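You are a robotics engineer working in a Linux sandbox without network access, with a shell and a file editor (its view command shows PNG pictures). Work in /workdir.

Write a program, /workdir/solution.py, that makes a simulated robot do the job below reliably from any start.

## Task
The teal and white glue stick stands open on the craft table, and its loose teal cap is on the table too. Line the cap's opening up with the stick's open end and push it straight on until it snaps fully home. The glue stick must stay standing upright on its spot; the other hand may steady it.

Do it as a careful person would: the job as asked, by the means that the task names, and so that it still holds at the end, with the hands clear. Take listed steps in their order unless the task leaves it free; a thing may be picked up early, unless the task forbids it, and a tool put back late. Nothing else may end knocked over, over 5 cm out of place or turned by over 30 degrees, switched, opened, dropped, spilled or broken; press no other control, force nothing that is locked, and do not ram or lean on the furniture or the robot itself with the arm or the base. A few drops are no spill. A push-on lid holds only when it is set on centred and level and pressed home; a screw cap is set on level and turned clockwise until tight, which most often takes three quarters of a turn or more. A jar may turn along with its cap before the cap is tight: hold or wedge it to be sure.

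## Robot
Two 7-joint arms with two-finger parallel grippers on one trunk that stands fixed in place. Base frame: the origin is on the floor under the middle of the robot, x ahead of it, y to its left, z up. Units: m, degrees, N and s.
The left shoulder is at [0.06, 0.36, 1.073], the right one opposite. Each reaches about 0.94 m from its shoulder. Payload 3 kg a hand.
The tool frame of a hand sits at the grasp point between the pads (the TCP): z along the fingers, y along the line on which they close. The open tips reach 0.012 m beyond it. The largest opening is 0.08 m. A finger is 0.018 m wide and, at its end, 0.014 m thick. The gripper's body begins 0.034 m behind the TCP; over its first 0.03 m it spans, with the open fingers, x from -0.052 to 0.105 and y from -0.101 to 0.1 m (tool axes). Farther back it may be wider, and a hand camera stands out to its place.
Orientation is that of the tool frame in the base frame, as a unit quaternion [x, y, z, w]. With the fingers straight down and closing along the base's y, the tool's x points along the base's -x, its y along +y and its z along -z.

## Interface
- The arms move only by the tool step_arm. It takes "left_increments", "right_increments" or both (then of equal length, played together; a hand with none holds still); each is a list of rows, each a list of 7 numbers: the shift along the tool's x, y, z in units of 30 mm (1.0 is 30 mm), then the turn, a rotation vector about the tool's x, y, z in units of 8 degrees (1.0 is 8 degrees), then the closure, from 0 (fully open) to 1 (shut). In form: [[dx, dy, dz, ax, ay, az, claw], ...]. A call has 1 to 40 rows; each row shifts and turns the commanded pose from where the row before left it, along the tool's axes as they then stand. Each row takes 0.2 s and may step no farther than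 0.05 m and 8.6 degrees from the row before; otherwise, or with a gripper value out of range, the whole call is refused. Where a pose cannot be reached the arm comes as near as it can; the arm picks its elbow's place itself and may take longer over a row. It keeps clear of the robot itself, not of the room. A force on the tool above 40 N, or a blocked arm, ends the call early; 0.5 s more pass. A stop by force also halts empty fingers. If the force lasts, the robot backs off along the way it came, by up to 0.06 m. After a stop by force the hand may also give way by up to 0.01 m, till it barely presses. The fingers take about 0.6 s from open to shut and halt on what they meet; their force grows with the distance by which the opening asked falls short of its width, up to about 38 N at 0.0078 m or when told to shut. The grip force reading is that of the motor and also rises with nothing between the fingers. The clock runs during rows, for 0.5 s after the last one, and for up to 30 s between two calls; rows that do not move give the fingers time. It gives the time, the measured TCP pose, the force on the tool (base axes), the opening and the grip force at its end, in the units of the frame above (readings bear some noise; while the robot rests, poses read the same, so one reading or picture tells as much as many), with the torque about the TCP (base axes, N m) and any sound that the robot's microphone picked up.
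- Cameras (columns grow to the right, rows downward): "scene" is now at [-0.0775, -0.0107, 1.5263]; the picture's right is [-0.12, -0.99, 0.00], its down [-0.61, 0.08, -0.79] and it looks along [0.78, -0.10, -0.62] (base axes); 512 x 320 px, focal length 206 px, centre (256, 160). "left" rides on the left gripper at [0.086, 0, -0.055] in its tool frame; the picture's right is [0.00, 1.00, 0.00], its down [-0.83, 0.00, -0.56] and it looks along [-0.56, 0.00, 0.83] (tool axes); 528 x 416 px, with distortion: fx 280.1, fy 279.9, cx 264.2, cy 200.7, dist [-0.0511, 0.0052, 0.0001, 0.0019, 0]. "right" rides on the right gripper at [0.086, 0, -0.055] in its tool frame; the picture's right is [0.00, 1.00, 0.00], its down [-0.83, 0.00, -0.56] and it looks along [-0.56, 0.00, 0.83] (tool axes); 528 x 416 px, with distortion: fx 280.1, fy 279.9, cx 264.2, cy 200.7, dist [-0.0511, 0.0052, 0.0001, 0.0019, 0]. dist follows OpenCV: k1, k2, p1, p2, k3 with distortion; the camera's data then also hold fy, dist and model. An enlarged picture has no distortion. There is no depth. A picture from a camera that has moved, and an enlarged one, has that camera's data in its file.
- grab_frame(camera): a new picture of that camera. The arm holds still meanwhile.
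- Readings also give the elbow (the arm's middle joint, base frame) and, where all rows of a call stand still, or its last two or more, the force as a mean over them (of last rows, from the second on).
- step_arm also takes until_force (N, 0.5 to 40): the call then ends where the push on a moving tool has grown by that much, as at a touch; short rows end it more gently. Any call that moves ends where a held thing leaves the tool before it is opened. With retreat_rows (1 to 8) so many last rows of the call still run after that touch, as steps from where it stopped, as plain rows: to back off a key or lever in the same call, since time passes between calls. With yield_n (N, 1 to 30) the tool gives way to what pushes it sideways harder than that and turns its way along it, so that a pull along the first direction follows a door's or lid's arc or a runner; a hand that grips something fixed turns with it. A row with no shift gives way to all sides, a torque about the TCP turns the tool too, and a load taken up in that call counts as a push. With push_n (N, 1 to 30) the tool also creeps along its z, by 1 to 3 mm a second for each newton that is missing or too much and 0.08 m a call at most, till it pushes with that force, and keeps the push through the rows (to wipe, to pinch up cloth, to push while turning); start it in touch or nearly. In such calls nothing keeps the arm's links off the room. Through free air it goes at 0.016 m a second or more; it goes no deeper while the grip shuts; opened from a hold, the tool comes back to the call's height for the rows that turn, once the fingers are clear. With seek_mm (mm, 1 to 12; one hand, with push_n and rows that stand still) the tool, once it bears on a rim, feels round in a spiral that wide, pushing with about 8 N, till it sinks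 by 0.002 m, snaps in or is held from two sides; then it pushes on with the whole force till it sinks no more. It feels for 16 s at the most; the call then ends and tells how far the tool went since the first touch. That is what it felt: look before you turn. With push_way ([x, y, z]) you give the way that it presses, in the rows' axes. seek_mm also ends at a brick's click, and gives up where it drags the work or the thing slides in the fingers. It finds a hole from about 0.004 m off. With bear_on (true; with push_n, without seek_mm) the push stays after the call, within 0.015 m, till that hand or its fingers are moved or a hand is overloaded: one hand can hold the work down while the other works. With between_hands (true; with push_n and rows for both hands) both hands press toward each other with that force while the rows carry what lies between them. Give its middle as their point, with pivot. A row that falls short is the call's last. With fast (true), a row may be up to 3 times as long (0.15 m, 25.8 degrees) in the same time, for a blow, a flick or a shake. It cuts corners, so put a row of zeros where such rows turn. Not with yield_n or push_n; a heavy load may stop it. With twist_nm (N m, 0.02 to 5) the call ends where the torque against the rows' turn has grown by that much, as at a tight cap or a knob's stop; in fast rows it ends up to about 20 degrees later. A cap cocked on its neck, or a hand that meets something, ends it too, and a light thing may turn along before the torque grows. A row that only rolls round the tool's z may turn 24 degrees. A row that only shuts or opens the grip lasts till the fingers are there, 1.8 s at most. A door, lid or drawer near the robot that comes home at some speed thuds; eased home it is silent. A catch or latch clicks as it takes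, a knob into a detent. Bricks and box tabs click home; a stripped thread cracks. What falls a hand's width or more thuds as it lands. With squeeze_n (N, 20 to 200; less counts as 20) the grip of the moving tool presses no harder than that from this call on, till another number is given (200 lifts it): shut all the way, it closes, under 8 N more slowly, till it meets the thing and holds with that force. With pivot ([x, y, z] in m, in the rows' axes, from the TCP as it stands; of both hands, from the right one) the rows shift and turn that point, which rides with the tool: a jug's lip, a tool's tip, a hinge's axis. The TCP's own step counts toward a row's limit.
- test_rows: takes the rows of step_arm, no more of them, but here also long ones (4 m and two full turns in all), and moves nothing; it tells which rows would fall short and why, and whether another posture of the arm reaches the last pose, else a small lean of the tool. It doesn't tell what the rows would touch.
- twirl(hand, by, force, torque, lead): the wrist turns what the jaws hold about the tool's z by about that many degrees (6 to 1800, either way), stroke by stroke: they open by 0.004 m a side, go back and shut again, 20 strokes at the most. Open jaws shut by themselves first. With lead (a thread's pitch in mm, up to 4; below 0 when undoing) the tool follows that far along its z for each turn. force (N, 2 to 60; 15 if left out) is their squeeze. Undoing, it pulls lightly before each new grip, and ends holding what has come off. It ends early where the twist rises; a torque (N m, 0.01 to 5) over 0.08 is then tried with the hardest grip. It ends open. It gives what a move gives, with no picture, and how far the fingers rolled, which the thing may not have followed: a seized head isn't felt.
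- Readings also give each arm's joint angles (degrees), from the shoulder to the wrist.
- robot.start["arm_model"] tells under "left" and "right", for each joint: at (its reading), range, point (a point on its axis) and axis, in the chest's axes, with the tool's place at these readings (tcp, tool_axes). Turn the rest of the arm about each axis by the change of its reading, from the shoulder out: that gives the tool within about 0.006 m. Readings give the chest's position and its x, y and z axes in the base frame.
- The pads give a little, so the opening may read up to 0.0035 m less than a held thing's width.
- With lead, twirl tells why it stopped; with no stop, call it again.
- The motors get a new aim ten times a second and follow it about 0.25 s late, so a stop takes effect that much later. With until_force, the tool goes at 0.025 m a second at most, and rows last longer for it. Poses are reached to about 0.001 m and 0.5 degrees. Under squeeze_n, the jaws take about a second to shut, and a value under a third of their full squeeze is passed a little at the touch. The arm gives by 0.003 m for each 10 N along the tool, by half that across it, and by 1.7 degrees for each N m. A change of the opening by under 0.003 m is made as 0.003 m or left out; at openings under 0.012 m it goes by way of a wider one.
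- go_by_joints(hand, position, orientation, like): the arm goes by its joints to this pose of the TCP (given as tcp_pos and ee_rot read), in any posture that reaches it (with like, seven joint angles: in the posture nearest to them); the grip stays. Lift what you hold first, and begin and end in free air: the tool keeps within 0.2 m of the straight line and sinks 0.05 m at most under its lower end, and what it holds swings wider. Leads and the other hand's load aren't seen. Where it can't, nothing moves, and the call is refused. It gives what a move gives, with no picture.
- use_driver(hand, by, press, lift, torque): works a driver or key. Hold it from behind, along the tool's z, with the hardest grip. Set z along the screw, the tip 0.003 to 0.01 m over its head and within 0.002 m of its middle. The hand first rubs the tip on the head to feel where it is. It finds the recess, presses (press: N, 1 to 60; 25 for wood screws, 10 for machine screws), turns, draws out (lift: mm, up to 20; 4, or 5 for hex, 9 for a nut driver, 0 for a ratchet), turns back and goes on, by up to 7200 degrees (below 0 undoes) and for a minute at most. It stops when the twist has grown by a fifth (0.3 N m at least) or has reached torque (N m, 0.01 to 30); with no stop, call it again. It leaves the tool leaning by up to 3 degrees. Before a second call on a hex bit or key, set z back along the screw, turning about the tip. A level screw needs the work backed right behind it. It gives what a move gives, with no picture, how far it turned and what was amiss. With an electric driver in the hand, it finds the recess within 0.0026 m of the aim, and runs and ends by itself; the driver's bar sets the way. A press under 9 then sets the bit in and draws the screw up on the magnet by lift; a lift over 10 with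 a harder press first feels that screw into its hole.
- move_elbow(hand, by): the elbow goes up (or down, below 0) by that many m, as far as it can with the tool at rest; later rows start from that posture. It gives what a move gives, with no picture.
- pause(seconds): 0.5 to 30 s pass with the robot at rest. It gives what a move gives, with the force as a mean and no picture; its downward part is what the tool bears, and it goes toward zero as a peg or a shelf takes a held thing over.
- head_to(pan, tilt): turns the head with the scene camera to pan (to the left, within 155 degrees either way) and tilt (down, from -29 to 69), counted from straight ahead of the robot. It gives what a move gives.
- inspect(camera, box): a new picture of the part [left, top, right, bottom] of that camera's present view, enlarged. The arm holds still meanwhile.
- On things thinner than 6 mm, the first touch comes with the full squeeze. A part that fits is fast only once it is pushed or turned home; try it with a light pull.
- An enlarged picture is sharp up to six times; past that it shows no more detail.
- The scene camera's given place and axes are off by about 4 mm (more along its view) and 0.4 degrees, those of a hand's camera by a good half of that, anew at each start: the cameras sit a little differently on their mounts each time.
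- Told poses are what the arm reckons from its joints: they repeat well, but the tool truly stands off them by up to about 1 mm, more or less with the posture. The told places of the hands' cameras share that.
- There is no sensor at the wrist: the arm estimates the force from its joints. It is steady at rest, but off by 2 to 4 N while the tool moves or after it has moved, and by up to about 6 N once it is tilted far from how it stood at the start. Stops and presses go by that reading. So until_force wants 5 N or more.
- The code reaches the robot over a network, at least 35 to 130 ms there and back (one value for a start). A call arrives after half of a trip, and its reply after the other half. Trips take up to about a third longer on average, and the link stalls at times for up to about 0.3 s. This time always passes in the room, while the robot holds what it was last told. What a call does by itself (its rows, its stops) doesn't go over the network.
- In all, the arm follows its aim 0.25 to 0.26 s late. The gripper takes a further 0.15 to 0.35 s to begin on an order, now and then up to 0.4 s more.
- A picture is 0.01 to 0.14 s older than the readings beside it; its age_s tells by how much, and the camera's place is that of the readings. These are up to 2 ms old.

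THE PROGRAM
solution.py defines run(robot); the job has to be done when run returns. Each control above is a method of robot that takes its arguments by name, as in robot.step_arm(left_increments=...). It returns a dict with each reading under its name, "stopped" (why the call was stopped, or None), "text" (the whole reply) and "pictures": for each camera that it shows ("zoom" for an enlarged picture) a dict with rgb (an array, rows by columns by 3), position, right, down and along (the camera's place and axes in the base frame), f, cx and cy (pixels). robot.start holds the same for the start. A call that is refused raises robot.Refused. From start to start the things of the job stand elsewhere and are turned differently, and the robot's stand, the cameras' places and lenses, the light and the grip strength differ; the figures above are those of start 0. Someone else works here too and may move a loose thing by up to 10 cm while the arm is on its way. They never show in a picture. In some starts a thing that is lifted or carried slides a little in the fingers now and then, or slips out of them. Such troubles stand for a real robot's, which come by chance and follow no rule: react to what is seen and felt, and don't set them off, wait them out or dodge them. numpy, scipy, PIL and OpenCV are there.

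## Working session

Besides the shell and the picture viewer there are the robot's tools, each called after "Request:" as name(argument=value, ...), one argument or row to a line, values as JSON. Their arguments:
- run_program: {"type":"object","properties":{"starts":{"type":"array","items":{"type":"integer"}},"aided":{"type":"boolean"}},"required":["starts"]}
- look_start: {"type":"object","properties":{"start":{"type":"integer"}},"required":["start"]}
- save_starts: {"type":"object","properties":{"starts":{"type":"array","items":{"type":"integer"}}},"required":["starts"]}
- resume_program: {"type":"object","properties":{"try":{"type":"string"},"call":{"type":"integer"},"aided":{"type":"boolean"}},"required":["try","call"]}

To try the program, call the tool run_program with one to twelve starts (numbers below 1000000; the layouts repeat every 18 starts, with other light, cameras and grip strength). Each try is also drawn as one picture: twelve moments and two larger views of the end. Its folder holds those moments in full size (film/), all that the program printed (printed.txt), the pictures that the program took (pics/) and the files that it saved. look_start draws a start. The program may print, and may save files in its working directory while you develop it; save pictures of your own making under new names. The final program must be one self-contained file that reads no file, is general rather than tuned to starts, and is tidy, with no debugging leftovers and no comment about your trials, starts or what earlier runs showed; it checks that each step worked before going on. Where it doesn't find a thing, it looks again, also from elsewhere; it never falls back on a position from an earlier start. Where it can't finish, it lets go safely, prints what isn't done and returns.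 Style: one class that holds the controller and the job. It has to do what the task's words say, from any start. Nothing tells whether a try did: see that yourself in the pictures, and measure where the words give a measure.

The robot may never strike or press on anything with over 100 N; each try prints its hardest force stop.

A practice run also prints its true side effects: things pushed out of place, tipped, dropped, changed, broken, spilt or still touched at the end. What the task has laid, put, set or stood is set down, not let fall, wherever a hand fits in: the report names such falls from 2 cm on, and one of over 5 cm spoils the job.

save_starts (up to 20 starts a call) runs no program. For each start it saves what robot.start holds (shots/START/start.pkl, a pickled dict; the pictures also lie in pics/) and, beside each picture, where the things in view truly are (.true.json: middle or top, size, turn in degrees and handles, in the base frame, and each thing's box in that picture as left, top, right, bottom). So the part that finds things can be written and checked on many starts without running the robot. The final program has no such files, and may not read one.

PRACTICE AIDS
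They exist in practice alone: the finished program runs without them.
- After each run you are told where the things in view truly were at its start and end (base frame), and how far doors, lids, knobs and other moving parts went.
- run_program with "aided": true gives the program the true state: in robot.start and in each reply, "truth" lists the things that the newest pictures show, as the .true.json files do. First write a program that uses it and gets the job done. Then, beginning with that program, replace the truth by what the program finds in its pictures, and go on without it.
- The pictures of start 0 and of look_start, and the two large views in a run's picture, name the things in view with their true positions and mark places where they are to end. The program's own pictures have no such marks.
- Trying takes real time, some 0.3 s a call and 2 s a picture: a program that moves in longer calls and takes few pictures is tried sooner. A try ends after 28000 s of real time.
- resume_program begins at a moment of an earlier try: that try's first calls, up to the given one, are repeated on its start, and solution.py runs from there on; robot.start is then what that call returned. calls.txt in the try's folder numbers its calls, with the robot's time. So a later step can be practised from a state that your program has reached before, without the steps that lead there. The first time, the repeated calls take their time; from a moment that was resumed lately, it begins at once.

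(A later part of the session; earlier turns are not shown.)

```bash
cd /workdir && sed -n 420,880p core.py
```

```text
            x = np.zeros(5)
            miss = misses(x)
            slopes = np.column_stack([(misses(d) - miss) / 1e-5 for d in np.eye(5) * 1e-5])
            for scale in reach / np.array([1, 2, 4, 4, 4]):
                weight = edges.weight / (1 + ((miss + slopes @ x) / scale) ** 2) / 4
                x = -np.linalg.solve(slopes.T @ (weight[:, None] * slopes) + firmness,
                                     slopes.T @ (weight * miss) + firmness @ total)
            quality = (np.abs(misses(x)) < 1.2).sum() / edges.sought
            foot, axes, total = foot + x[:3], turned(x), total + x
        return SimpleNamespace(foot=foot, axis=axes[:, 2], quality=quality)

    def locate(self, view, shape, foot, axis, span, **freedom):
        """The shape's pose in a picture, from a guess that is up to span metres off."""
        if shape is CAP and axis[2] < -0.7:
            found = self.locate(view, UPTURNED_CAP, foot + CAP_HEIGHT * axis, -axis, span, **freedom)
            found.foot, found.axis = found.foot + CAP_HEIGHT * found.axis, -found.axis
            return found
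        score, pixel = self.match(view, shape, foot, axis, span)
        foot = view.eye + self.ray(view, pixel) * ((foot - view.eye) @ view.axes[:, 2])
        found = self.fit(view, shape, foot, axis, **freedom)
        found.score = score
        return found

    def measure(self, camera, shape, foot, axis, span=0.01, **freedom):
        view = self.zoom(camera, self.rings(shape, foot, axis).reshape(-1, 3), span)
        if view is None:
            return SimpleNamespace(foot=foot, axis=axis, quality=0.0, score=0.0, view=None)
        found = self.locate(view, shape, foot, axis, span, **freedom)
        found.view = view
        return found

    # -------------------------------------------------------------- the search

    def candidates(self, view, shape, heights):
        """Places on the table where the picture has the shape's colours, as (score, foot)."""
        count, _, stats, middles = cv2.connectedComponentsWithStats((view.teal > 0.5).astype(np.uint8))
        found = []
        for label in range(1, count):
            for height in heights:
                point = self.at_height(view, middles[label], self.table + height)
                near = min(np.linalg.norm((point - self.shoulder[h])[:2]) for h in HANDS) < 0.97
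                area = stats[label, cv2.CC_STAT_AREA] * ((point - view.eye) @ view.axes[:, 2] / view.focal[0]) ** 2
                if near and 4e-5 < area < 4e-3:
                    score, pixel = self.match(view, shape, point - height * UP, UP, 0.01)
                    found.append((score, self.at_height(view, pixel, self.table)))
        return found

    def confirm(self, views, shape, heights, hidden=lambda view, foot: False):
        """The foot of the likeliest candidate that still has the shape when enlarged."""
        ranked = [(score - 0.25 * (view.camera == "scene"), view, foot) for view in views
                  for score, foot in self.candidates(view, shape, heights) if score > 0.3 and not hidden(view, foot)]
        for _, view, foot in sorted(ranked, key=lambda entry: -entry[0])[:4]:
            close = self.zoom(view.camera, self.rings(shape, foot, UP).reshape(-1, 3), 0.015)
            if close is not None:
                score, pixel = self.match(close, shape, foot, UP, 0.012)
                if score > (0.45 if shape is CAP else 0.55):
                    return self.at_height(close, pixel, self.table)
        return None

    def shows_stick(self, view, foot):
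        """Whether what looks like a cap at this foot is a part of the stick."""
        sight = self.unit(foot + CAP_HEIGHT / 2 * UP - view.eye)
        column = self.stick + np.outer(np.arange(0, STICK_HEIGHT, 0.004), UP) - view.eye
        return np.linalg.norm(np.cross(column, sight), axis=1).min() < 1.15 * RADIUS

    def lookouts(self):
        """Yields the cameras worth a picture, moving them to new places each time."""
        yield HANDS + ("scene",)
        for ahead, inward, yaw in ((0.50, 0.28, 0), (0.56, 0.0, 25), (0.52, 0.05, -35), (0.36, 0.25, 0)):
            for hand, other, side in (("right", "left", -1), ("left", "right", 1)):
                self.park(other)
                spot = self.shoulder[hand] * [1, 1, 0] + [ahead, -side * inward, self.table + 0.24]
                self.travel(hand, spot, -side * yaw, 0.0)
                yield (hand,)

    def survey(self, with_cap=True):
        """Finds the stick, and the cap on the table, to within a centimetre or so."""
        stick = None
        for cameras in self.lookouts():
            views = [self.wide(camera) for camera in cameras]
            self.views = views + self.views[:9]
            if stick is None:
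                stick = self.confirm(views, STICK, (0.008, 0.02, 0.035, 0.053))
            if stick is None:
                continue
            self.stick = stick
            if not with_cap:
                return
            foot = self.confirm(views, CAP, (CAP_HEIGHT / 2,), self.shows_stick)
            if foot is not None:
                self.cap = SimpleNamespace(foot=foot, axis=UP)
                return
        raise RuntimeError("the stick was not found standing" if stick is None else "the cap was not found")

    # ------------------------------------------------------------- close looks

    def look_from(self, hand, point, yaw, tilt):
        """Takes the hand's camera close to a point, with the fingers above the stick's height."""
        axes = self.frame(yaw, tilt)
        sight = axes @ CAMERA_AXES @ self.unit(np.array([0, -0.12, 1]))
        position = point - axes @ CAMERA_AT
        distance = max(0.14, (self.table + TRAVEL_HEIGHT - position[2]) / -sight[2])
        position = position - distance * sight
        while self.slack(hand, position, axes) < 0.012:
            position = position + 0.005 * self.unit((self.shoulder[hand] - position) * [1, 1, 0])
        self.travel(hand, position, yaw, tilt)

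    def hollowness(self, view, centre, axis):
        """How much darker an end of the cap is inside than at its edge (0 for the closed end)."""
        rings = self.rings(np.array([(0.0113, 0), (0.0117, 0), (0.0121, 0), (0.0075, 0), (0.009, 0)]), centre, axis)
        light = self.sample(view.image, self.project(view, rings)).mean(2)
        return 1 - np.median(light[3:].mean(0) / (light[:3].max(0) + 1))

    def read_pose(self, views, middle):
        """The cap as each view shows it, whether it stands, lies or is upside down."""
        def fits(axis):
            lean = 0.004 if axis[2] else 0.15
            return [self.locate(view, CAP, middle - CAP_HEIGHT / 2 * axis, axis, 0.02, lean=lean) for view in views]

        def quality(found):
            return np.mean([one.quality for one in found])

        best = fits(UP)
        if quality(best) < 0.75:
            best = max([best] + [fits(self.heading(yaw)) for yaw in range(0, 180, 20)], key=quality)
        facing = [one.axis @ self.unit(view.eye - middle) for one, view in zip(best, views)]
        index = np.argmax(np.abs(facing))
        near_end = best[index].foot + CAP_HEIGHT * best[index].axis * (facing[index] > 0)
        flip = (self.hollowness(views[index], near_end, best[index].axis) > 0.25) == (facing[index] > 0)
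        axis = self.unit(np.mean([one.axis for one in best], 0) * [1, 1, 0]) if best[0].axis[2] < 0.7 else UP
        return best if axis is UP and not flip else fits(-axis if flip else axis)

    def study_cap(self, hand):
        """Measures the cap from three sides, which also shows how the camera sits on the hand."""
        middle = self.cap.foot + CAP_HEIGHT / 2 * self.cap.axis
        ahead, views = self.bearing(hand, middle), []
        for turn, tilt in ((0, 30.0), (-40, 10.0), (40, 10.0)):
            self.look_from(hand, middle, ahead + turn, tilt)
            found = self.measure(hand, CAP, middle - CAP_HEIGHT / 2 * UP, UP, span=0.02)
            if found.score < 0.3:
                raise RuntimeError("the cap is not where it was seen")
            views.append(found.view)
        sightings = self.read_pose(views, middle)
        model = np.vstack([np.c_[np.eye(3), -view.axes] for view in views])
        seen = np.concatenate([one.foot for one in sightings])
        doubt = np.c_[np.zeros((3, 3)), 0.1 * np.eye(3)]
        solution = np.linalg.lstsq(np.vstack([model, doubt]), np.r_[seen, -0.1 * self.mount[hand]], rcond=None)[0]
        if min(one.quality for one in sightings) < 0.35 or np.abs(model @ solution - seen).max() > 0.003:
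            raise RuntimeError("the looks at the cap do not agree")
        self.mount[hand] = self.mount[hand] + solution[3:]
        self.cap = SimpleNamespace(foot=solution[:3], axis=self.unit(np.mean([one.axis for one in sightings], 0)))
        if self.cap.axis[2] > 0.9:
            self.table = self.stick[2] = solution[2]

    def study_stick(self, hand):
        self.look_from(hand, self.stick + STICK_HEIGHT / 2 * UP, self.bearing(hand, self.stick), 15.0)
        found = self.measure(hand, STICK, self.stick, UP, span=0.02)
        if found.quality < 0.4:
            raise RuntimeError("the stick is not where it was seen")
        self.stick = found.foot

    def cap_on_stick(self, hand):
        """The cap, if a close look shows it on top of the upright stick; otherwise None."""
        for turn, tilt in ((0, 25.0), (30, 15.0)):
            self.look_from(hand, self.stick + SEAT_HEIGHT * UP, self.bearing(hand, self.stick) + turn, tilt)
            view = self.zoom(hand, self.rings(CAPPED, self.stick, UP).reshape(-1, 3), 0.015)
            stick = max((self.locate(view, shape, self.stick, UP, 0.01, lean=0.05) for shape in (CAPPED, STICK)),
                        key=lambda found: found.quality)
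            cap = max((self.fit(view, CAP, stick.foot + height * UP, UP) for height in (SEAT_HEIGHT, STICK_HEIGHT)),
                      key=lambda found: found.quality)
            if stick.quality > 0.35 and stick.axis[2] > 0.995 and cap.quality > 0.55:
                self.stick = stick.foot
                return cap
        return None

    # ---------------------------------------------------------------- planning

    def postures(self, hand, position, tilts, along=None):
        """The usable ways to hold the hand at a position, each with a cost for its awkwardness.
        along is a level direction that the heading has to follow or cross."""
        ahead, side = self.bearing(hand, position), 1 if hand == "right" else -1
        turns = np.arange(-100.0, 191, 10)
        if along is not None:
            turns = side * (np.degrees(np.arctan2(along[1], along[0])) - ahead) % 90 + np.arange(-180, 181, 90)
        beside_stick = 0.01 < np.linalg.norm((position - self.stick)[:2]) < 0.2
        found = []
        for tilt in tilts:
            for turn in turns[(turns >= -100) & (turns <= 190)]:
                axes = self.frame(ahead + side * turn, tilt)
                slack = min(self.slack(hand, position + lift * UP, axes) for lift in (0, 0.05))
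                gap = self.clearance(position, axes) if beside_stick and slack > 0 else 1.0
                if slack > 0.006 and gap > 0.003:
                    cost = abs(turn) / 90 + max(0, 1 - slack / 0.03) ** 2 * 3 + max(0, 1 - gap / 0.02) ** 2 * 6
                    found.append(SimpleNamespace(cost=cost, yaw=ahead + side * turn, tilt=tilt, axes=axes))
        return sorted(found, key=lambda posture: posture.cost)

    def grip_point(self, cap):
        point = cap.foot + GRIP_HEIGHT * cap.axis
        return np.r_[point[:2], max(point[2], self.table + GRIP_HEIGHT - 0.001)]

    def capping(self, hand, tilt):
        return self.postures(hand, self.stick + (SEAT_HEIGHT + GRIP_HEIGHT) * UP, [tilt])

    def direct_plans(self, foot):
        """Ways to take a cap that stands at this foot straight to the stick."""
        return [SimpleNamespace(cost=take.cost + put.cost + abs(tilt - 10) / 20, hand=hand, take=take, spot=None)
                for hand in HANDS for tilt in TILTS[TILTS >= -10]
                for put in self.capping(hand, tilt)[:1]
                for take in self.postures(hand, foot + GRIP_HEIGHT * UP, [tilt])[:1]]

    def is_bare(self, spot):
        """Whether a picture shows nothing but table top round a spot."""
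        patch = np.array([(x, y, 0) for x in np.arange(-6, 7) for y in np.arange(-6, 7) if np.hypot(x, y) < 6.1]) / 100
        for view in self.views:
            pixels, known = self.project(view, spot + patch), self.project(view, self.stick + patch)
            if view.camera in HANDS and ((pixels > 0) & (pixels < view.size - 1)).all():
                colours = self.sample(view.image, pixels[None])[0]
                top = np.median(self.sample(view.image, known[None])[0], 0)
                if (np.abs(colours - top) < 0.7 * top + 12).all():
                    return True
        return False

    def free_spot(self):
        """A bare place on the table, clear of the stick and as near to both arms as there is one."""
        spots = [np.array([x, y, self.table]) for x in np.arange(0.45, 0.85, 0.02) for y in np.arange(-0.3, 0.31, 0.02)]
        spots.sort(key=lambda spot: max(np.linalg.norm(spot - self.shoulder[hand]) for hand in HANDS))
        clear = (spot for spot in spots if np.linalg.norm(spot - self.stick) > 0.14 and self.is_bare(spot))
        return next(clear, self.cap.foot * [1, 1, 0] + self.table * UP)

    def detour_plans(self):
        """Ways to set the cap down at a handier place, or nearer to upright."""
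        spot, plans = self.free_spot(), []
        along = self.cap.axis if abs(self.cap.axis[2]) < 0.7 else None
        for hand in HANDS:
            puts = self.postures(hand, spot + GRIP_HEIGHT * UP, TILTS)
            homeward = self.unit((self.shoulder[hand] - spot) * [1, 1, 0])
            for take in self.postures(hand, self.grip_point(self.cap), TILTS, along) if puts else ():
                axis = np.array([put.axes for put in puts]) @ (self.cap.axis @ take.axes)
                quarters = np.arccos(axis[:, 2].clip(-1, 1)) / (np.pi / 2)
                lean = 90 * np.abs(quarters - quarters.round())
                left_to_do = 10 * quarters.round() + 12 * (quarters.round() == 1) * (-axis @ homeward).clip(0)
                costs = np.array([put.cost for put in puts]) + left_to_do + np.where(lean < 17, lean / 10, np.inf)
                cost = take.cost + abs(take.tilt) / 100 + costs.min()
                plans.append(SimpleNamespace(cost=cost, hand=hand, take=take, put=puts[costs.argmin()], spot=spot))
        return [plan for plan in plans if plan.cost < np.inf]

    def plan(self):
        upright = self.cap.axis[2] > 0.9
        direct = self.direct_plans(self.cap.foot) if upright else []
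        best = min(direct, key=lambda plan: plan.cost, default=None)
        if best is None or best.cost > 2.5:
            onward = min((plan.cost for plan in self.direct_plans(self.free_spot())), default=np.inf)
            detour = min(self.detour_plans(), key=lambda plan: plan.cost, default=None)
            if detour is not None and onward < np.inf and (best is None or detour.cost + onward + 1.5 < best.cost):
                best = detour
        if best is None:
            raise RuntimeError("no hand can bring the cap to the stick")
        return best

    # -------------------------------------------------------- handling the cap

    def holds_cap(self, hand):
        return self.claw[hand] == SHUT and 0.019 < self.state[f"{hand}_opening"] < 0.029

    def rim(self, hand):
        """The middle of the held cap's opening."""
        position, axes = self.tool(hand)
        return position + axes @ self.grip.foot

    def check_grip(self, hand):
        """Measures how the cap sits between the fingers; returns its axis."""
        if not self.holds_cap(hand):
            raise RuntimeError("the cap is not between the fingers")
        position, axes = self.tool(hand)
        for span in (0.004, 0.015):
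            found = self.measure(hand, CAP, self.rim(hand), axes @ self.grip.axis, span=span, lean=0.2)
            if found.quality > 0.55:
                self.grip = SimpleNamespace(foot=(found.foot - position) @ axes, axis=found.axis @ axes)
                return found.axis
        raise RuntimeError("the cap cannot be made out between the fingers")

    def pick_up(self, hand, take):
        self.claw[hand] = HALF_OPEN
        self.travel(hand, self.grip_point(self.cap) + 0.032 * UP, take.yaw, take.tilt)
        found = self.measure(hand, CAP, self.cap.foot, self.cap.axis, span=0.004)
        if found.quality < 0.4 or np.linalg.norm(found.foot - self.cap.foot) > 0.005:
            raise RuntimeError("the cap is not where it was seen")
        if self.shift(hand, self.grip_point(found) - self.tool(hand)[0], step=0.005, until_force=8):
            raise RuntimeError("the hand met something on its way down to the cap")
        self.set_claw(hand, SHUT, squeeze_n=GRIP_FORCE)
        position, axes = self.tool(hand)
        self.grip = SimpleNamespace(foot=(found.foot - position) @ axes, axis=found.axis @ axes)
        if not self.holds_cap(hand):
            raise RuntimeError("the fingers did not close on the cap")

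    def release(self, hand):
        self.set_claw(hand, HALF_OPEN)
        rise = self.table + TRAVEL_HEIGHT + 0.01 - self.aim[hand][0][2]
        if rise > 0:
            self.shift(hand, rise * UP, step=0.015)

    def set_down(self, hand, spot, put):
        self.travel(hand, spot + (GRIP_HEIGHT + 0.025) * UP, put.yaw, put.tilt, step=0.025)
        self.shift(hand, -0.035 * UP, step=0.003, until_force=5)
        self.release(hand)

    def on_neck(self, hand):
        way = self.rim(hand) - self.stick
        return self.holds_cap(hand) and np.hypot(way[0], way[1]) < 0.006 and way[2] < STICK_HEIGHT - 0.002

    def steer(self, hand, target, height):
        """Aims the cap's rim at a height, and takes out most of its sideways error from the target."""
        position, axes = self.aim[hand]
        by = 0.6 * (target - self.rim(hand))
        by[2] = height - (position + axes @ self.grip.foot)[2]
        stopped = self.shift(hand, by, step=0.002)
        if stopped or not self.holds_cap(hand):
            raise RuntimeError(f"the cap was lost or jammed at the stick: {stopped}")

    def line_up(self, hand):
        """Holds the cap level over the stick and measures both; returns the middle of the neck's top."""
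        tilt = self.tilt[hand]
        for _ in range(6):
            postures = self.capping(hand, tilt)
            if not postures or not -20 < tilt < 45:
                break
            put = postures[0]
            rim = self.stick + (STICK_HEIGHT + HOVER) * UP + max(0, 8 - tilt) * 0.0012 * self.heading(put.yaw)
            self.travel(hand, rim - put.axes @ self.grip.foot, put.yaw, tilt, step=0.025)
            lean = self.pitch(self.check_grip(hand), put.yaw)
            found = self.measure(hand, STICK, self.stick, UP, span=0.015)
            if found.quality < 0.45:
                self.survey(with_cap=False)
                continue
            moved, self.stick = np.linalg.norm(found.foot - self.stick), found.foot
            if abs(lean) < 1.2 and moved < 0.005:
                return found.foot + STICK_HEIGHT * found.axis
            tilt -= lean * (abs(lean) >= 1.2)
        raise RuntimeError("the cap cannot be lined up with the stick in this grip")

    def touch(self, hand, target):
        """Lowers the cap lightly at a point on the neck's top; True if it goes over the neck."""
        self.shift(hand, target + 0.004 * UP - self.rim(hand), step=0.005)
        for gap in (0.0022, 0.001) + (0.0016, 0.0009) * 3:
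            self.steer(hand, target, target[2] + gap)
            if np.linalg.norm((target - self.rim(hand))[:2]) < 0.00025:
                break
        for depth in (0.001, 0.0035):
            self.steer(hand, self.rim(hand), target[2] - depth)
        if self.snapped or self.on_neck(hand):
            return True
        self.shift(hand, 0.008 * UP, step=0.004)
        return False

    def slip_over(self, hand):
        for group in TOUCHES:
            mouth = self.line_up(hand)
            ways = np.array([self.heading(self.yaw[hand]), self.heading(self.yaw[hand] + 90)])
            if any(self.touch(hand, mouth + offset @ ways) for offset in group):
                return
        raise RuntimeError("the cap does not go over the neck")

    def push_home(self, hand):
        """Presses straight down, a little harder each step, until the cap snaps; then eases off."""
        rest = self.state[f"{hand}_contact_force"][2]
        start, unloaded = self.rim(hand), self.aim[hand][0]
        self.presses += 1
        for depth in np.arange(0.002, 0.036, 0.002):
            if self.snapped or self.state[f"{hand}_contact_force"][2] - min(rest, 3.0) > MOST_PUSH:
                break
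            self.steer(hand, start, start[2] - depth)
        self.shift(hand, np.r_[unloaded[:2], self.tool(hand)[0][2]] - self.aim[hand][0], step=0.002)

    def let_go(self):
        """Leaves both hands empty, with the cap on the stick's neck or standing on the table."""
        for hand in HANDS:
            if self.claw[hand] != SHUT:
                continue
            self.shift(hand, self.tool(hand)[0] - self.aim[hand][0], step=0.002)
            if self.holds_cap(hand) and not (self.snapped or self.on_neck(hand)):
                lean = self.pitch(self.aim[hand][1] @ self.grip.axis, self.yaw[hand])
                tilt = np.clip(self.tilt[hand] - (lean + 45) % 90 + 45, TILTS[0], TILTS[-1])
                places = [(spot, put) for spot in (self.free_spot(), self.cap.foot * [1, 1, 0] + self.table * UP)
                          for put in self.postures(hand, spot + GRIP_HEIGHT * UP, [tilt])]
                if not places:
                    raise RuntimeError("there is no place to set the cap down")
                self.set_down(hand, *places[0])
            else:
                self.release(hand)

    # ----------------------------------------------------------------- the job

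    def clear_way(self, hand):
        self.park(HANDS[1 - HANDS.index(hand)])

    def fetch_cap(self):
        """Finds the cap on the table and picks it up; returns the plan for it."""
        self.survey()
        hand = self.plan().hand
        for _ in HANDS:
            self.clear_way(hand)
            self.study_cap(hand)
            if np.linalg.norm(self.stick - self.cap.foot) < 0.22:
                self.study_stick(hand)
            plan = self.plan()
            if plan.hand == hand:
                break
            hand = plan.hand
        self.clear_way(hand)
        self.pick_up(hand, plan.take)
        return plan

    def next_step(self):
        """Looks how things stand and does what comes next; True once the job is seen to be done."""
        self.let_go()
        hand = min(HANDS, key=lambda h: np.inf if self.stick is None else np.linalg.norm(self.aim[h][0] - self.stick))
        was_at_stick = self.grip is not None and np.linalg.norm((self.aim[hand][0] - self.stick)[:2]) < 0.08
        take = SimpleNamespace(yaw=self.yaw[hand], tilt=self.tilt[hand])
        cap = self.cap_on_stick(hand) if self.snapped or was_at_stick else None
        if cap is None:
            self.snapped = False
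            plan = self.fetch_cap()
            hand = plan.hand
            if plan.spot is not None:
                self.set_down(hand, plan.spot, plan.put)
                return False
        elif self.snapped and cap.foot[2] - self.stick[2] < SEAT_HEIGHT + 0.0015:
            return True
        else:
            self.snapped, self.cap = False, cap
            self.pick_up(hand, take)
        if not self.on_neck(hand):
            self.slip_over(hand)
        self.push_home(hand)
        self.release(hand)
        return False

    def run(self):
        done = False
        for _ in range(ROUNDS):
            try:
                done = self.next_step()
            except (RuntimeError, self.robot.Refused) as setback:
                print(f"Setback: {setback}")
            if done:
                break
        try:
            self.let_go()
            for hand in HANDS:
                self.park(hand)
        except (RuntimeError, self.robot.Refused) as setback:
            print(f"Not done: the hands are not clear ({setback}).")
        print("The cap is snapped home and the stick stands." if done else "Not done: the cap was not seen and heard to go home.")


def run(robot):
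    GlueStickCapper(robot).run()
```

```bash
cd /workdir && cut -c1-230 runs/011_start52346/log.txt | grep -v ' fit ' | head -220; ls runs/011_start52346 runs/011_start52346/film
```

```text
SURVEY [632.19 130.64 760.  ] [780.24 -99.4  760.  ]
PLAN right 0.0 take 20 10.0 
  #6 t=2.6 left [ 479.7  396.8 1039.9] F [0.0, -1.2, -0.4] open 80.0 0.0  
  #7 t=4.9 right [ 718.9 -121.2  874.9] F [2.1, -2.9, -0.7] open 80.0 0.0  
  #9 t=7.2 right [767.  -94.9 874.5] F [2.0, -1.1, -1.6] open 80.0 0.1  
  #11 t=10.5 right [ 773.2 -111.   875.1] F [1.4, 0.0, -2.1] open 80.0 0.1  
STUDY mount [-0.53  0.54  0.1 ] [ 780.48 -100.63  761.4 ] [-0. -0.  1.]
PLAN right 0.0 take 20 10.0 
  #13 t=13.3 right [ 780.  -100.1  811.6] F [0.6, -1.0, -1.4] open 42.0 0.0  
  #15 t=15.6 right [ 781.5 -100.4  780.5] F [1.0, -1.8, -1.8] open 42.0 0.2 {'until_force': 8} 
  #16 t=17.8 right [ 781.5 -100.4  780.6] F [1.2, -1.7, -1.7] open 25.2 28.8 {'squeeze_n': 30} 
  #17 t=21.0 right [686.3  45.6 877.7] F [1.2, -0.7, -1.8] open 0.0 28.2  {'stopped': 'stopped in row 12 (right hand): the held thing left the tool; the commanded pose is now the measured one'}
SETBACK RuntimeError('the right hand was stopped on its way: stopped in row 12 (right hand): the held thing left the tool; the commanded pose is now the measured one')
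  #18 t=22.0 right [686.3  45.6 877.7] F [1.5, -2.0, -1.6] open 0.0 27.7  
  #19 t=24.0 right [686.3  45.6 877.7] F [1.6, -2.1, -1.3] open 41.8 0.1  
  #20 t=24.9 right [686.4  45.4 886.3] F [1.8, -0.1, -2.4] open 41.8 0.0  
SURVEY [633.75 130.92 761.4 ] [686.73  -8.09 761.4 ]
PLAN left 0.0 take -30 10.0 
  #26 t=29.4 right [ 479.5 -395.7 1041.8] F [1.4, -0.7, -2.4] open 41.8 0.1  
  #27 t=32.8 left [630.4  24.9 876.4] F [-0.6, 0.3, 2.8] open 80.0 0.0  
  #29 t=35.1 left [681.7   5.3 875.8] F [-0.8, -0.2, 1.0] open 80.0 0.0  
  #31 t=38.6 left [672.8  -9.8 876.2] F [1.7, 0.8, 1.2] open 80.0 0.1  
STUDY mount [0.77 0.18 3.6 ] [697.76  -4.41 773.59] [-0.95 -0.31 -0.  ]
  #33 t=41.6 left [630.4 132.4 876.1] F [1.9, -1.4, 1.5] open 80.0 0.1  
PLAN right 2.71 take 18 30.0 ('put', 99, -45.0, array([ 0.67 , -0.02 ,  0.761]))
  #35 t=44.8 left [ 479.2  396.1 1040.7] F [0.7, -1.5, -1.1] open 80.0 0.0  
  #36 t=48.0 right [627.9 -40.4 876.9] F [0.4, -3.2, -1.9] open 41.8 0.0  
  #38 t=50.3 right [670.5  -6.  876.2] F [1.1, -2.6, -1.6] open 41.8 0.1  
  #40 t=53.6 right [679.4 -21.9 876.5] F [0.5, -0.6, -2.4] open 41.8 0.1  
STUDY mount [-0.14  0.08  0.98] [698.58  -5.   773.37] [-0.95 -0.31 -0.  ]
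  #42 t=56.5 right [629.9 130.3 876.8] F [0.4, -1.6, -1.4] open 41.8 0.1  
PLAN right 2.71 take 18 30.0 ('put', 99, -45.0, array([ 0.67 , -0.02 ,  0.761]))
  #44 t=59.2 right [680.3 -10.5 811.7] F [1.9, -1.7, -2.2] open 41.8 0.0  
  #46 t=61.5 right [681.4 -11.3 778.9] F [0.6, -2.2, -1.8] open 41.8 0.1 {'until_force': 8} 
  #47 t=63.6 right [681.3 -11.2 779. ] F [0.6, -2.2, -1.9] open 24.6 28.8 {'squeeze_n': 30} 
  #48 t=68.7 right [669.6 -19.8 856.3] F [0.2, 0.0, 0.5] open 0.8 0.1  {'stopped': 'stopped in row 21 (right hand): the held thing left the tool; the commanded pose is now the measured one', 'heard': 'thud'}
SETBACK RuntimeError('the right hand was stopped on its way: stopped in row 21 (right hand): the held thing left the tool; the commanded pose is now the measured one')
  #49 t=69.7 right [669.6 -19.8 856.5] F [0.4, -0.1, 0.3] open 0.8 0.1  
  #50 t=71.7 right [669.6 -19.7 856.5] F [0.5, 0.0, 0.6] open 41.6 0.1  
  #51 t=73.0 right [669.7 -19.3 886.8] F [-0.8, 0.0, -0.7] open 41.6 0.0  
SURVEY [631.73 132.97 761.4 ] [662.7   12.61 761.4 ]
PLAN left 0.0 take -30 10.0 
  #57 t=77.6 right [ 479.7 -395.7 1041.2] F [1.3, 0.9, -1.6] open 41.6 0.0  
  #58 t=80.7 left [605.6  44.5 876.9] F [-0.4, 0.1, 2.1] open 80.0 0.1  
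  #60 t=83.0 left [657.1  25.7 876.8] F [-0.3, -0.3, 1.1] open 80.0 0.1  
  #62 t=86.3 left [648.8  10.5 876.6] F [1.2, 0.9, 0.1] open 80.0 0.1  
STUDY mount [ 0.87 -0.11  3.67] [668.32  -1.85 773.26] [-0.22  0.98  0.  ]
  #64 t=89.3 left [627.7 133.9 876.8] F [0.0, -1.2, 1.8] open 80.0 0.1  
PLAN right 6.1 take 103 -45.0 ('put', 29, 30.0, array([ 0.67 , -0.02 ,  0.761]))
  #66 t=92.7 left [ 477.7  396.4 1040.7] F [-0.4, -1.4, 1.0] open 80.0 0.2  
  #67 t=96.0 right [608.1 -23.1 876.3] F [1.8, -1.5, -2.1] open 41.6 0.0  
  #69 t=98.3 right [649.9  13.2 876.4] F [1.6, -0.8, -2.6] open 41.6 0.2  
  #71 t=101.6 right [660.9  -3.1 876.9] F [1.2, -1.0, -1.6] open 41.6 0.1  
STUDY mount [-0.49  0.74 -0.23] [669.17  -3.02 774.35] [-0.22  0.98  0.  ]
  #73 t=104.6 right [630.  128.6 877. ] F [0.1, -1.1, -2.6] open 41.6 0.2  
PLAN right 6.2 take 103 -45.0 ('put', 29, 30.0, array([ 0.67 , -0.02 ,  0.761]))
  #75 t=108.9 right [664.9  15.7 811.5] F [0.7, -0.1, 1.6] open 41.6 0.1  
  #77 t=111.2 right [665.7  17.7 782. ] F [0.9, -2.7, 5.4] open 41.6 0.0 {'until_force': 8} 
  #78 t=113.2 right [665.4  17.6 781.9] F [1.4, -1.6, 6.8] open 24.5 28.6 {'squeeze_n': 30} 
  #79 t=118.6 right [670.  -19.9 805.2] F [1.9, -2.1, -0.8] open 24.5 28.9  
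  #80 t=121.0 right [670.3 -20.2 786.3] F [1.0, -1.8, -1.3] open 24.5 28.7 {'until_force': 5} {'stopped': "stopped in row 9 (right hand): the force on the tool changed by as much as was asked; the commanded pose now lies on the ro
  #81 t=122.6 right [670.3 -20.2 786.3] F [1.1, -1.9, -1.6] open 41.5 0.1  
  #82 t=124.8 right [669.2 -20.5 886.3] F [1.8, -2.0, -3.5] open 41.5 0.0  
SURVEY [631.17 133.7  761.4 ] [670.09 -20.25 761.4 ]
PLAN left 0.0 take -32 10.0 
  #88 t=128.8 right [ 479.5 -396.5 1041.1] F [0.3, -0.9, -1.0] open 41.5 0.0  
  #89 t=132.3 left [613.8  13.7 875.9] F [-1.9, -1.9, 2.9] open 80.0 0.1  
  #91 t=134.6 left [664.7  -6.5 876.3] F [-0.7, -0.2, 1.6] open 80.0 0.0  
  #93 t=137.9 left [655.7 -22.  876.2] F [0.0, -0.9, 1.9] open 80.0 0.1  
STUDY mount [0.75 0.25 3.64] [670.13 -19.35 760.4 ] [-0. -0.  1.]
  #95 t=140.0 left [626.7 135.6 875.4] F [1.3, -1.8, 0.3] open 80.0 0.0  
PLAN left 0.0 take -32 10.0 
  #97 t=142.4 left [668.1 -19.5 811.3] F [-0.1, -0.5, 1.8] open 42.0 0.1  
  #99 t=144.7 left [670.2 -19.2 779.7] F [-1.4, -1.0, 2.8] open 42.0 0.1 {'until_force': 8} 
  #100 t=147.0 left [670.2 -19.1 779.7] F [-1.5, -1.0, 2.8] open 25.0 28.9 {'squeeze_n': 30} 
  #101 t=149.6 left [637.3 106.9 876.1] F [0.8, -1.9, 0.3] open 10.3 0.1  {'stopped': 'stopped in row 10 (left hand): the held thing left the tool; the commanded pose is now the measured one'}
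SETBACK RuntimeError('the left hand was stopped on its way: stopped in row 10 (left hand): the held thing left the tool; the commanded pose is now the measured one')
  #102 t=150.6 left [637.2 106.9 876.3] F [1.2, -0.8, -0.2] open 0.0 27.9  
  #103 t=152.3 left [637.2 106.9 876.3] F [1.2, -0.8, -0.1] open 41.1 0.1  
  #104 t=153.3 left [637.3 106.9 884.8] F [0.7, 0.2, 0.2] open 41.1 0.0  
  #105 t=154.7 left [624.6 135.3 894.9] F [1.0, -0.2, 2.4] open 41.1 0.1  
  #107 t=156.7 left [635.8 131.9 895.9] F [-2.9, -0.8, 1.0] open 41.1 0.0  
CAPPED None None
SURVEY [633.21 131.66 760.4 ] [623.43  74.15 760.4 ]
PLAN right 0.86 take 38 25.0 
  #114 t=160.2 left [ 479.8  396.8 1040.2] F [0.6, -2.2, 0.4] open 41.1 0.0  
  #115 t=163.8 right [569.3  34.4 873.6] F [2.5, -1.7, -3.2] open 41.5 0.0  
  #117 t=166.1 right [606.1  74.  873.1] F [1.0, -0.7, -1.5] open 41.5 0.0  
  #118 t=167.0 right [610.9  75.1 875.6] F [-0.2, -0.8, -1.5] open 41.5 0.1  
  #120 t=170.3 right [620.8  61.4 875.4] F [1.7, 1.1, -1.3] open 41.5 0.0  
STUDY mount [-0.22  1.67 -0.73] [624.43  73.66 762.49] [ 0. -0.  1.]
  #122 t=172.8 right [631.2 130.6 877.5] F [1.2, -1.4, -2.1] open 41.5 0.1  
PLAN right 0.88 take 38 25.0 
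  #124 t=174.5 right [625.7  73.7 814.2] F [1.7, -1.1, -3.3] open 41.5 0.0  
  #126 t=176.8 right [623.4  73.7 781.6] F [1.7, -1.2, -1.4] open 41.5 0.1 {'until_force': 8} 
  #127 t=178.9 right [624.   73.7 781.5] F [2.2, -1.6, -2.6] open 24.9 28.4 {'squeeze_n': 30} 
  #128 t=181.1 right [633.8 132.2 878.8] F [1.9, -1.7, -1.5] open 24.8 27.9  
SETBACK RuntimeError('the cap cannot be made out between the fingers')
  #131 t=182.3 right [634.3 133.1 879. ] F [1.8, -2.2, -2.9] open 24.8 28.1  
  #132 t=185.5 right [672.6 -59.  807.3] F [1.2, -1.4, -1.4] open 24.8 27.9  
  #133 t=188.2 right [672.3 -59.3 783.8] F [0.1, -1.3, -1.3] open 24.8 27.4 {'until_force': 5} {'stopped': "stopped in row 11 (right hand): the force on the tool changed by as much as was asked; the commanded pose now lies on the 
  #134 t=190.0 right [672.4 -59.3 783.8] F [0.4, -1.5, -1.3] open 41.7 0.0  
  #135 t=192.1 right [671.9 -59.  886.7] F [1.5, -1.4, -1.3] open 41.7 0.0  
SURVEY [631.23 134.18 762.49] [672.83 -58.5  762.49]
PLAN left 0.0 take -34 10.0 
  #141 t=195.9 right [ 481.6 -395.6 1042.6] F [1.0, -0.4, -1.8] open 41.7 0.2  
  #142 t=199.6 left [620.3 -21.9 877.8] F [-0.9, -0.5, 2.2] open 41.1 0.0  
  #144 t=201.9 left [670.2 -43.7 877.7] F [0.0, -0.9, 0.9] open 41.1 0.2  
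  #146 t=205.2 left [660.9 -59.1 878.3] F [1.0, -0.6, -0.3] open 41.1 0.1  
STUDY mount [ 0.8  -0.42  4.07] [672.82 -57.79 759.52] [-0. -0.  1.]
  #148 t=207.5 left [629.  136.  874.4] F [-0.1, -1.4, 0.3] open 41.1 0.0  
PLAN left 0.0 take -34 10.0 
  #150 t=210.1 left [674.2 -56.9 811. ] F [0.2, -0.7, 0.6] open 41.1 0.1  
  #152 t=212.4 left [673.6 -57.6 778.2] F [0.4, -0.8, 1.7] open 41.1 0.1 {'until_force': 8} 
  #153 t=214.5 left [673.3 -58.5 778.5] F [0.4, 0.1, 1.7] open 25.1 28.6 {'squeeze_n': 30} 
  #154 t=217.7 left [634.4 132.4 875.6] F [-0.1, -1.4, 1.7] open 24.8 27.4  
GRIP change [-0.05 -0.21  2.32] [ 0.1   0.71 -0.02]
  #157 t=219.6 left [633.1 131.2 857.3] F [0.3, -0.9, 2.2] open 24.8 27.1  
  #158 t=220.7 left [633.3 131.3 855.1] F [1.0, -0.5, 2.2] open 24.8 26.8  
      steer err [ 0.31 -0.08] rim z 833.86 aim 834.14
  #159 t=221.7 left [633.2 131.1 853.9] F [0.6, -0.6, 1.9] open 24.8 27.3  
      steer err [ 0.21 -0.28] rim z 832.66 aim 832.94
  #160 t=222.7 left [633.3 131.1 853.9] F [0.6, -0.8, 1.8] open 24.8 26.9  
      steer err [ 0.31 -0.28] rim z 832.66 aim 833.54
  #161 t=223.7 left [633.3 131.1 853.9] F [0.6, -0.8, 1.8] open 24.8 27.5  
      steer err [ 0.31 -0.28] rim z 832.66 aim 832.84
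  #162 t=224.6 left [633.3 131.1 853.9] F [0.6, -0.8, 1.9] open 24.8 27.3  
      steer err [ 0.31 -0.28] rim z 832.66 aim 833.54
  #163 t=225.6 left [632.6 131.7 854.1] F [0.7, -1.2, 1.7] open 24.8 27.0  
      steer err [-0.39  0.32] rim z 832.86 aim 832.84
  #164 t=226.6 left [632.5 131.6 854.1] F [0.7, -1.2, 1.7] open 24.8 27.2  
      steer err [-0.49  0.22] rim z 832.86 aim 833.54
  #165 t=227.6 left [633.2 131.5 854.1] F [0.7, -0.7, 0.9] open 24.8 27.1  
      steer err [0.21 0.12] rim z 832.86 aim 832.84
  #166 t=228.5 left [633.2 131.4 851.8] F [1.1, -0.9, 2.0] open 24.8 27.6  
      steer err [ 0.  -0.1] rim z 830.56 aim 830.94
  #167 t=229.7 left [633.4 131.2 849.6] F [0.6, -1.3, 2.7] open 24.8 27.4  
      steer err [ 0.2 -0.2] rim z 828.36 aim 828.44
PECK left tilt 10 before 0.12 -0.05 after 0.38 -0.16 depth 3.58 IN
  #168 t=230.9 left [633.3 131.4 847. ] F [0.9, -0.4, 3.2] open 24.8 27.2  
      steer err [-0.1  0.2] rim z 825.76 aim 826.36
  #169 t=232.0 left [633.4 131.1 845. ] F [0.8, -0.6, 3.2] open 24.8 27.0  
      steer err [ 0.  -0.1] rim z 823.76 aim 824.36
  #170 t=233.2 left [633.6 131.2 844.7] F [1.1, -0.7, 5.0] open 24.8 26.7  
      steer err [0.21 0.04] rim z 823.46 aim 822.36
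  #171 t=234.4 left [633.9 130.9 844.6] F [0.5, -0.3, 8.7] open 24.8 27.3  
      steer err [ 0.55 -0.26] rim z 823.36 aim 820.36
  #172 t=235.6 left [633.8 130.7 844.6] F [1.0, -0.3, 12.3] open 24.8 27.3  
      steer err [ 0.48 -0.51] rim z 823.36 aim 818.36
  #173 t=236.7 left [633.4 131.2 844.6] F [0.9, -1.1, 15.5] open 24.8 26.6  
      steer err [0.13 0.  ] rim z 823.36 aim 816.36
  #174 t=237.9 left [633.4 131.1 843.5] F [-2.5, 0.0, 17.2] open 24.8 27.1  {'heard': 'snap'}
      steer err [ 0.05 -0.04] rim z 822.26 aim 814.36
  #175 t=239.5 left [633.5 131.4 843.6] F [0.4, 0.0, 3.9] open 24.8 26.8  
PUSH snapped True depth 9.58 drift [0.06 0.24] F [0.4, 0.0, 3.9]
  #176 t=241.3 left [633.4 131.1 842.7] F [-0.2, -1.1, 1.5] open 41.7 0.1  
  #177 t=242.7 left [633.9 131.6 884. ] F [0.3, -1.4, -0.8] open 41.7 0.0  
  #178 t=244.0 left [625.4 135.7 893.5] F [1.1, -1.0, 2.0] open 41.7 0.0  
CAPPED [-0.26 -0.07 62.82] 0.92
  #180 t=247.0 left [ 480.6  396.4 1039.1] F [1.7, -2.2, -0.5] open 41.7 0.2  
runs/011_start52346:
calls.txt
film
film.png
fits.pkl
log.txt
pics
printed.txt
solution.py

runs/011_start52346/film:
00_0s.png
01_13s.png
02_33s.png
03_56s.png
04_73s.png
05_93s.png
06_111s.png
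07_125s.png
08_150s.png
09_188s.png
10_218s.png
11_247s.png
```

```bash
cd /workdir && sed -n 120,136p runs/011_start52346/calls.txt | cut -c1-200; grep -n ' fit ' runs/011_start52346/log.txt | grep -E '#(125|129|130|155|156) '; ls runs/011_start52346/pics | grep png | wc -l; ls runs/011_start52346/pics | grep png | tail -40 | tr '\n' ' '; cat mont.py
```

```text
120 170.3 s step_arm
121 170.4 s inspect
122 172.8 s step_arm
123 172.8 s inspect
124 174.5 s step_arm
125 174.5 s inspect
126 176.8 s step_arm
127 178.9 s step_arm
128 181.1 s step_arm
129 181.2 s inspect
130 181.3 s inspect
131 182.3 s step_arm
132 185.5 s step_arm
133 188.2 s step_arm
134 190.0 s step_arm
135 192.1 s step_arm
136 192.2 s grab_frame
275:    #125 fit cap [624.14  73.65 762.97] axis [ 5.00e-02 -1.00e-01  5.73e+01] q 0.8 score 0.9
279:    #129 fit cap [634.6  132.94 860.09] axis [-0.53 -0.07 57.3 ] q 0.5 score 0.78
280:    #130 fit cap [634.04 132.99 859.44] axis [ 2.52  2.92 57.17] q 0.37 score 0.78
308:    #155 fit cap [634.41 132.46 854.36] axis [ 0.25  0.48 57.3 ] q 0.8 score 0.83
310:    #156 fit stick [633.12 131.55 759.64] axis [-0.09 -0.09 57.3 ] q 0.82 score 0.83
77
086_zoom.png 089_zoom.png 091_zoom.png 100_left.png 102_right.png 103_scene.png 104_zoom.png 105_zoom.png 109_zoom.png 111_zoom.png 113_zoom.png 116_zoom.png 118_zoom.png 127_zoom.png 129_zoom.png 130_left.png 131_right.png 132_scene.png 133_zoom.png 134_zoom.png 137_zoom.png 141_zoom.png 143_zoom.png 145_zoom.png 147_zoom.png 152_zoom.png 153_zoom.png 160_left.png 161_right.png 162_scene.png 163_zoom.png 164_zoom.png 167_zoom.png 169_zoom.png 172_zoom.png 174_zoom.png 176_zoom.png 181_zoom.png 182_zoom.png 207_zoom.png import sys,glob
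from PIL import Image
def mont(files,out='pics/a.png',cols=3,sc=1.0):
    w,h=int(528*sc),int(419*sc)
    W=Image.new('RGB',(w*min(cols,len(files)),h*((len(files)+cols-1)//cols)))
    for i,f in enumerate(files):
        im=Image.open(f) if isinstance(f,str) else Image.fromarray(f)
        im.thumbnail((w,h)); W.paste(im,(i%cols*w,i//cols*h))
    W.save(out)
if __name__=='__main__': mont(sys.argv[1:])
```

View /workdir/runs/011_start52346/film.png

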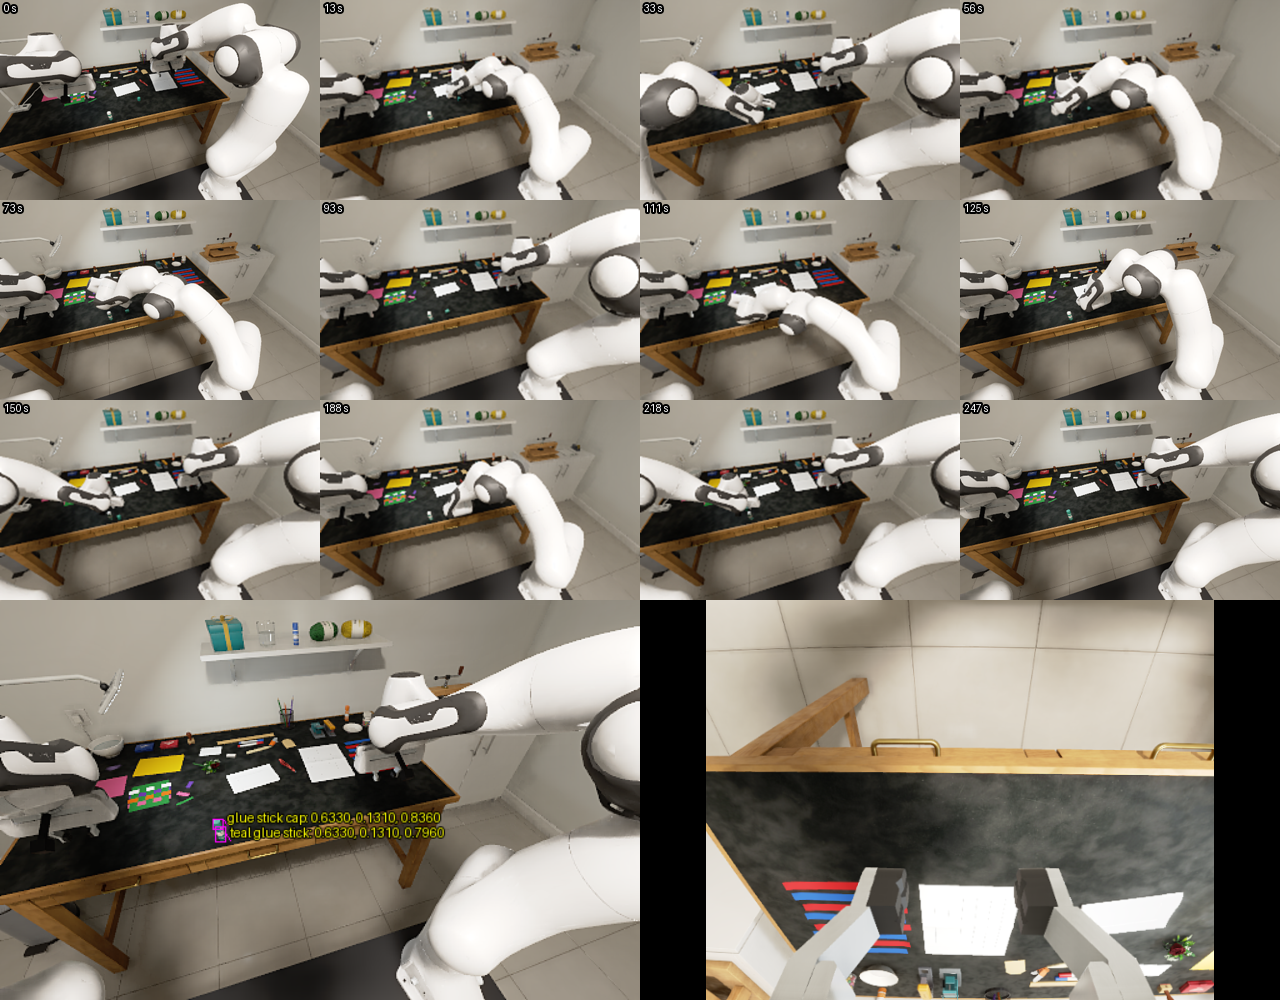

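```bash
cd /workdir && d=runs/011_start52346/pics; python3 mont.py $d/147_zoom.png $d/152_zoom.png $d/153_zoom.png $d/181_zoom.png $d/182_zoom.png $d/207_zoom.png
```

```text
(no output)
```

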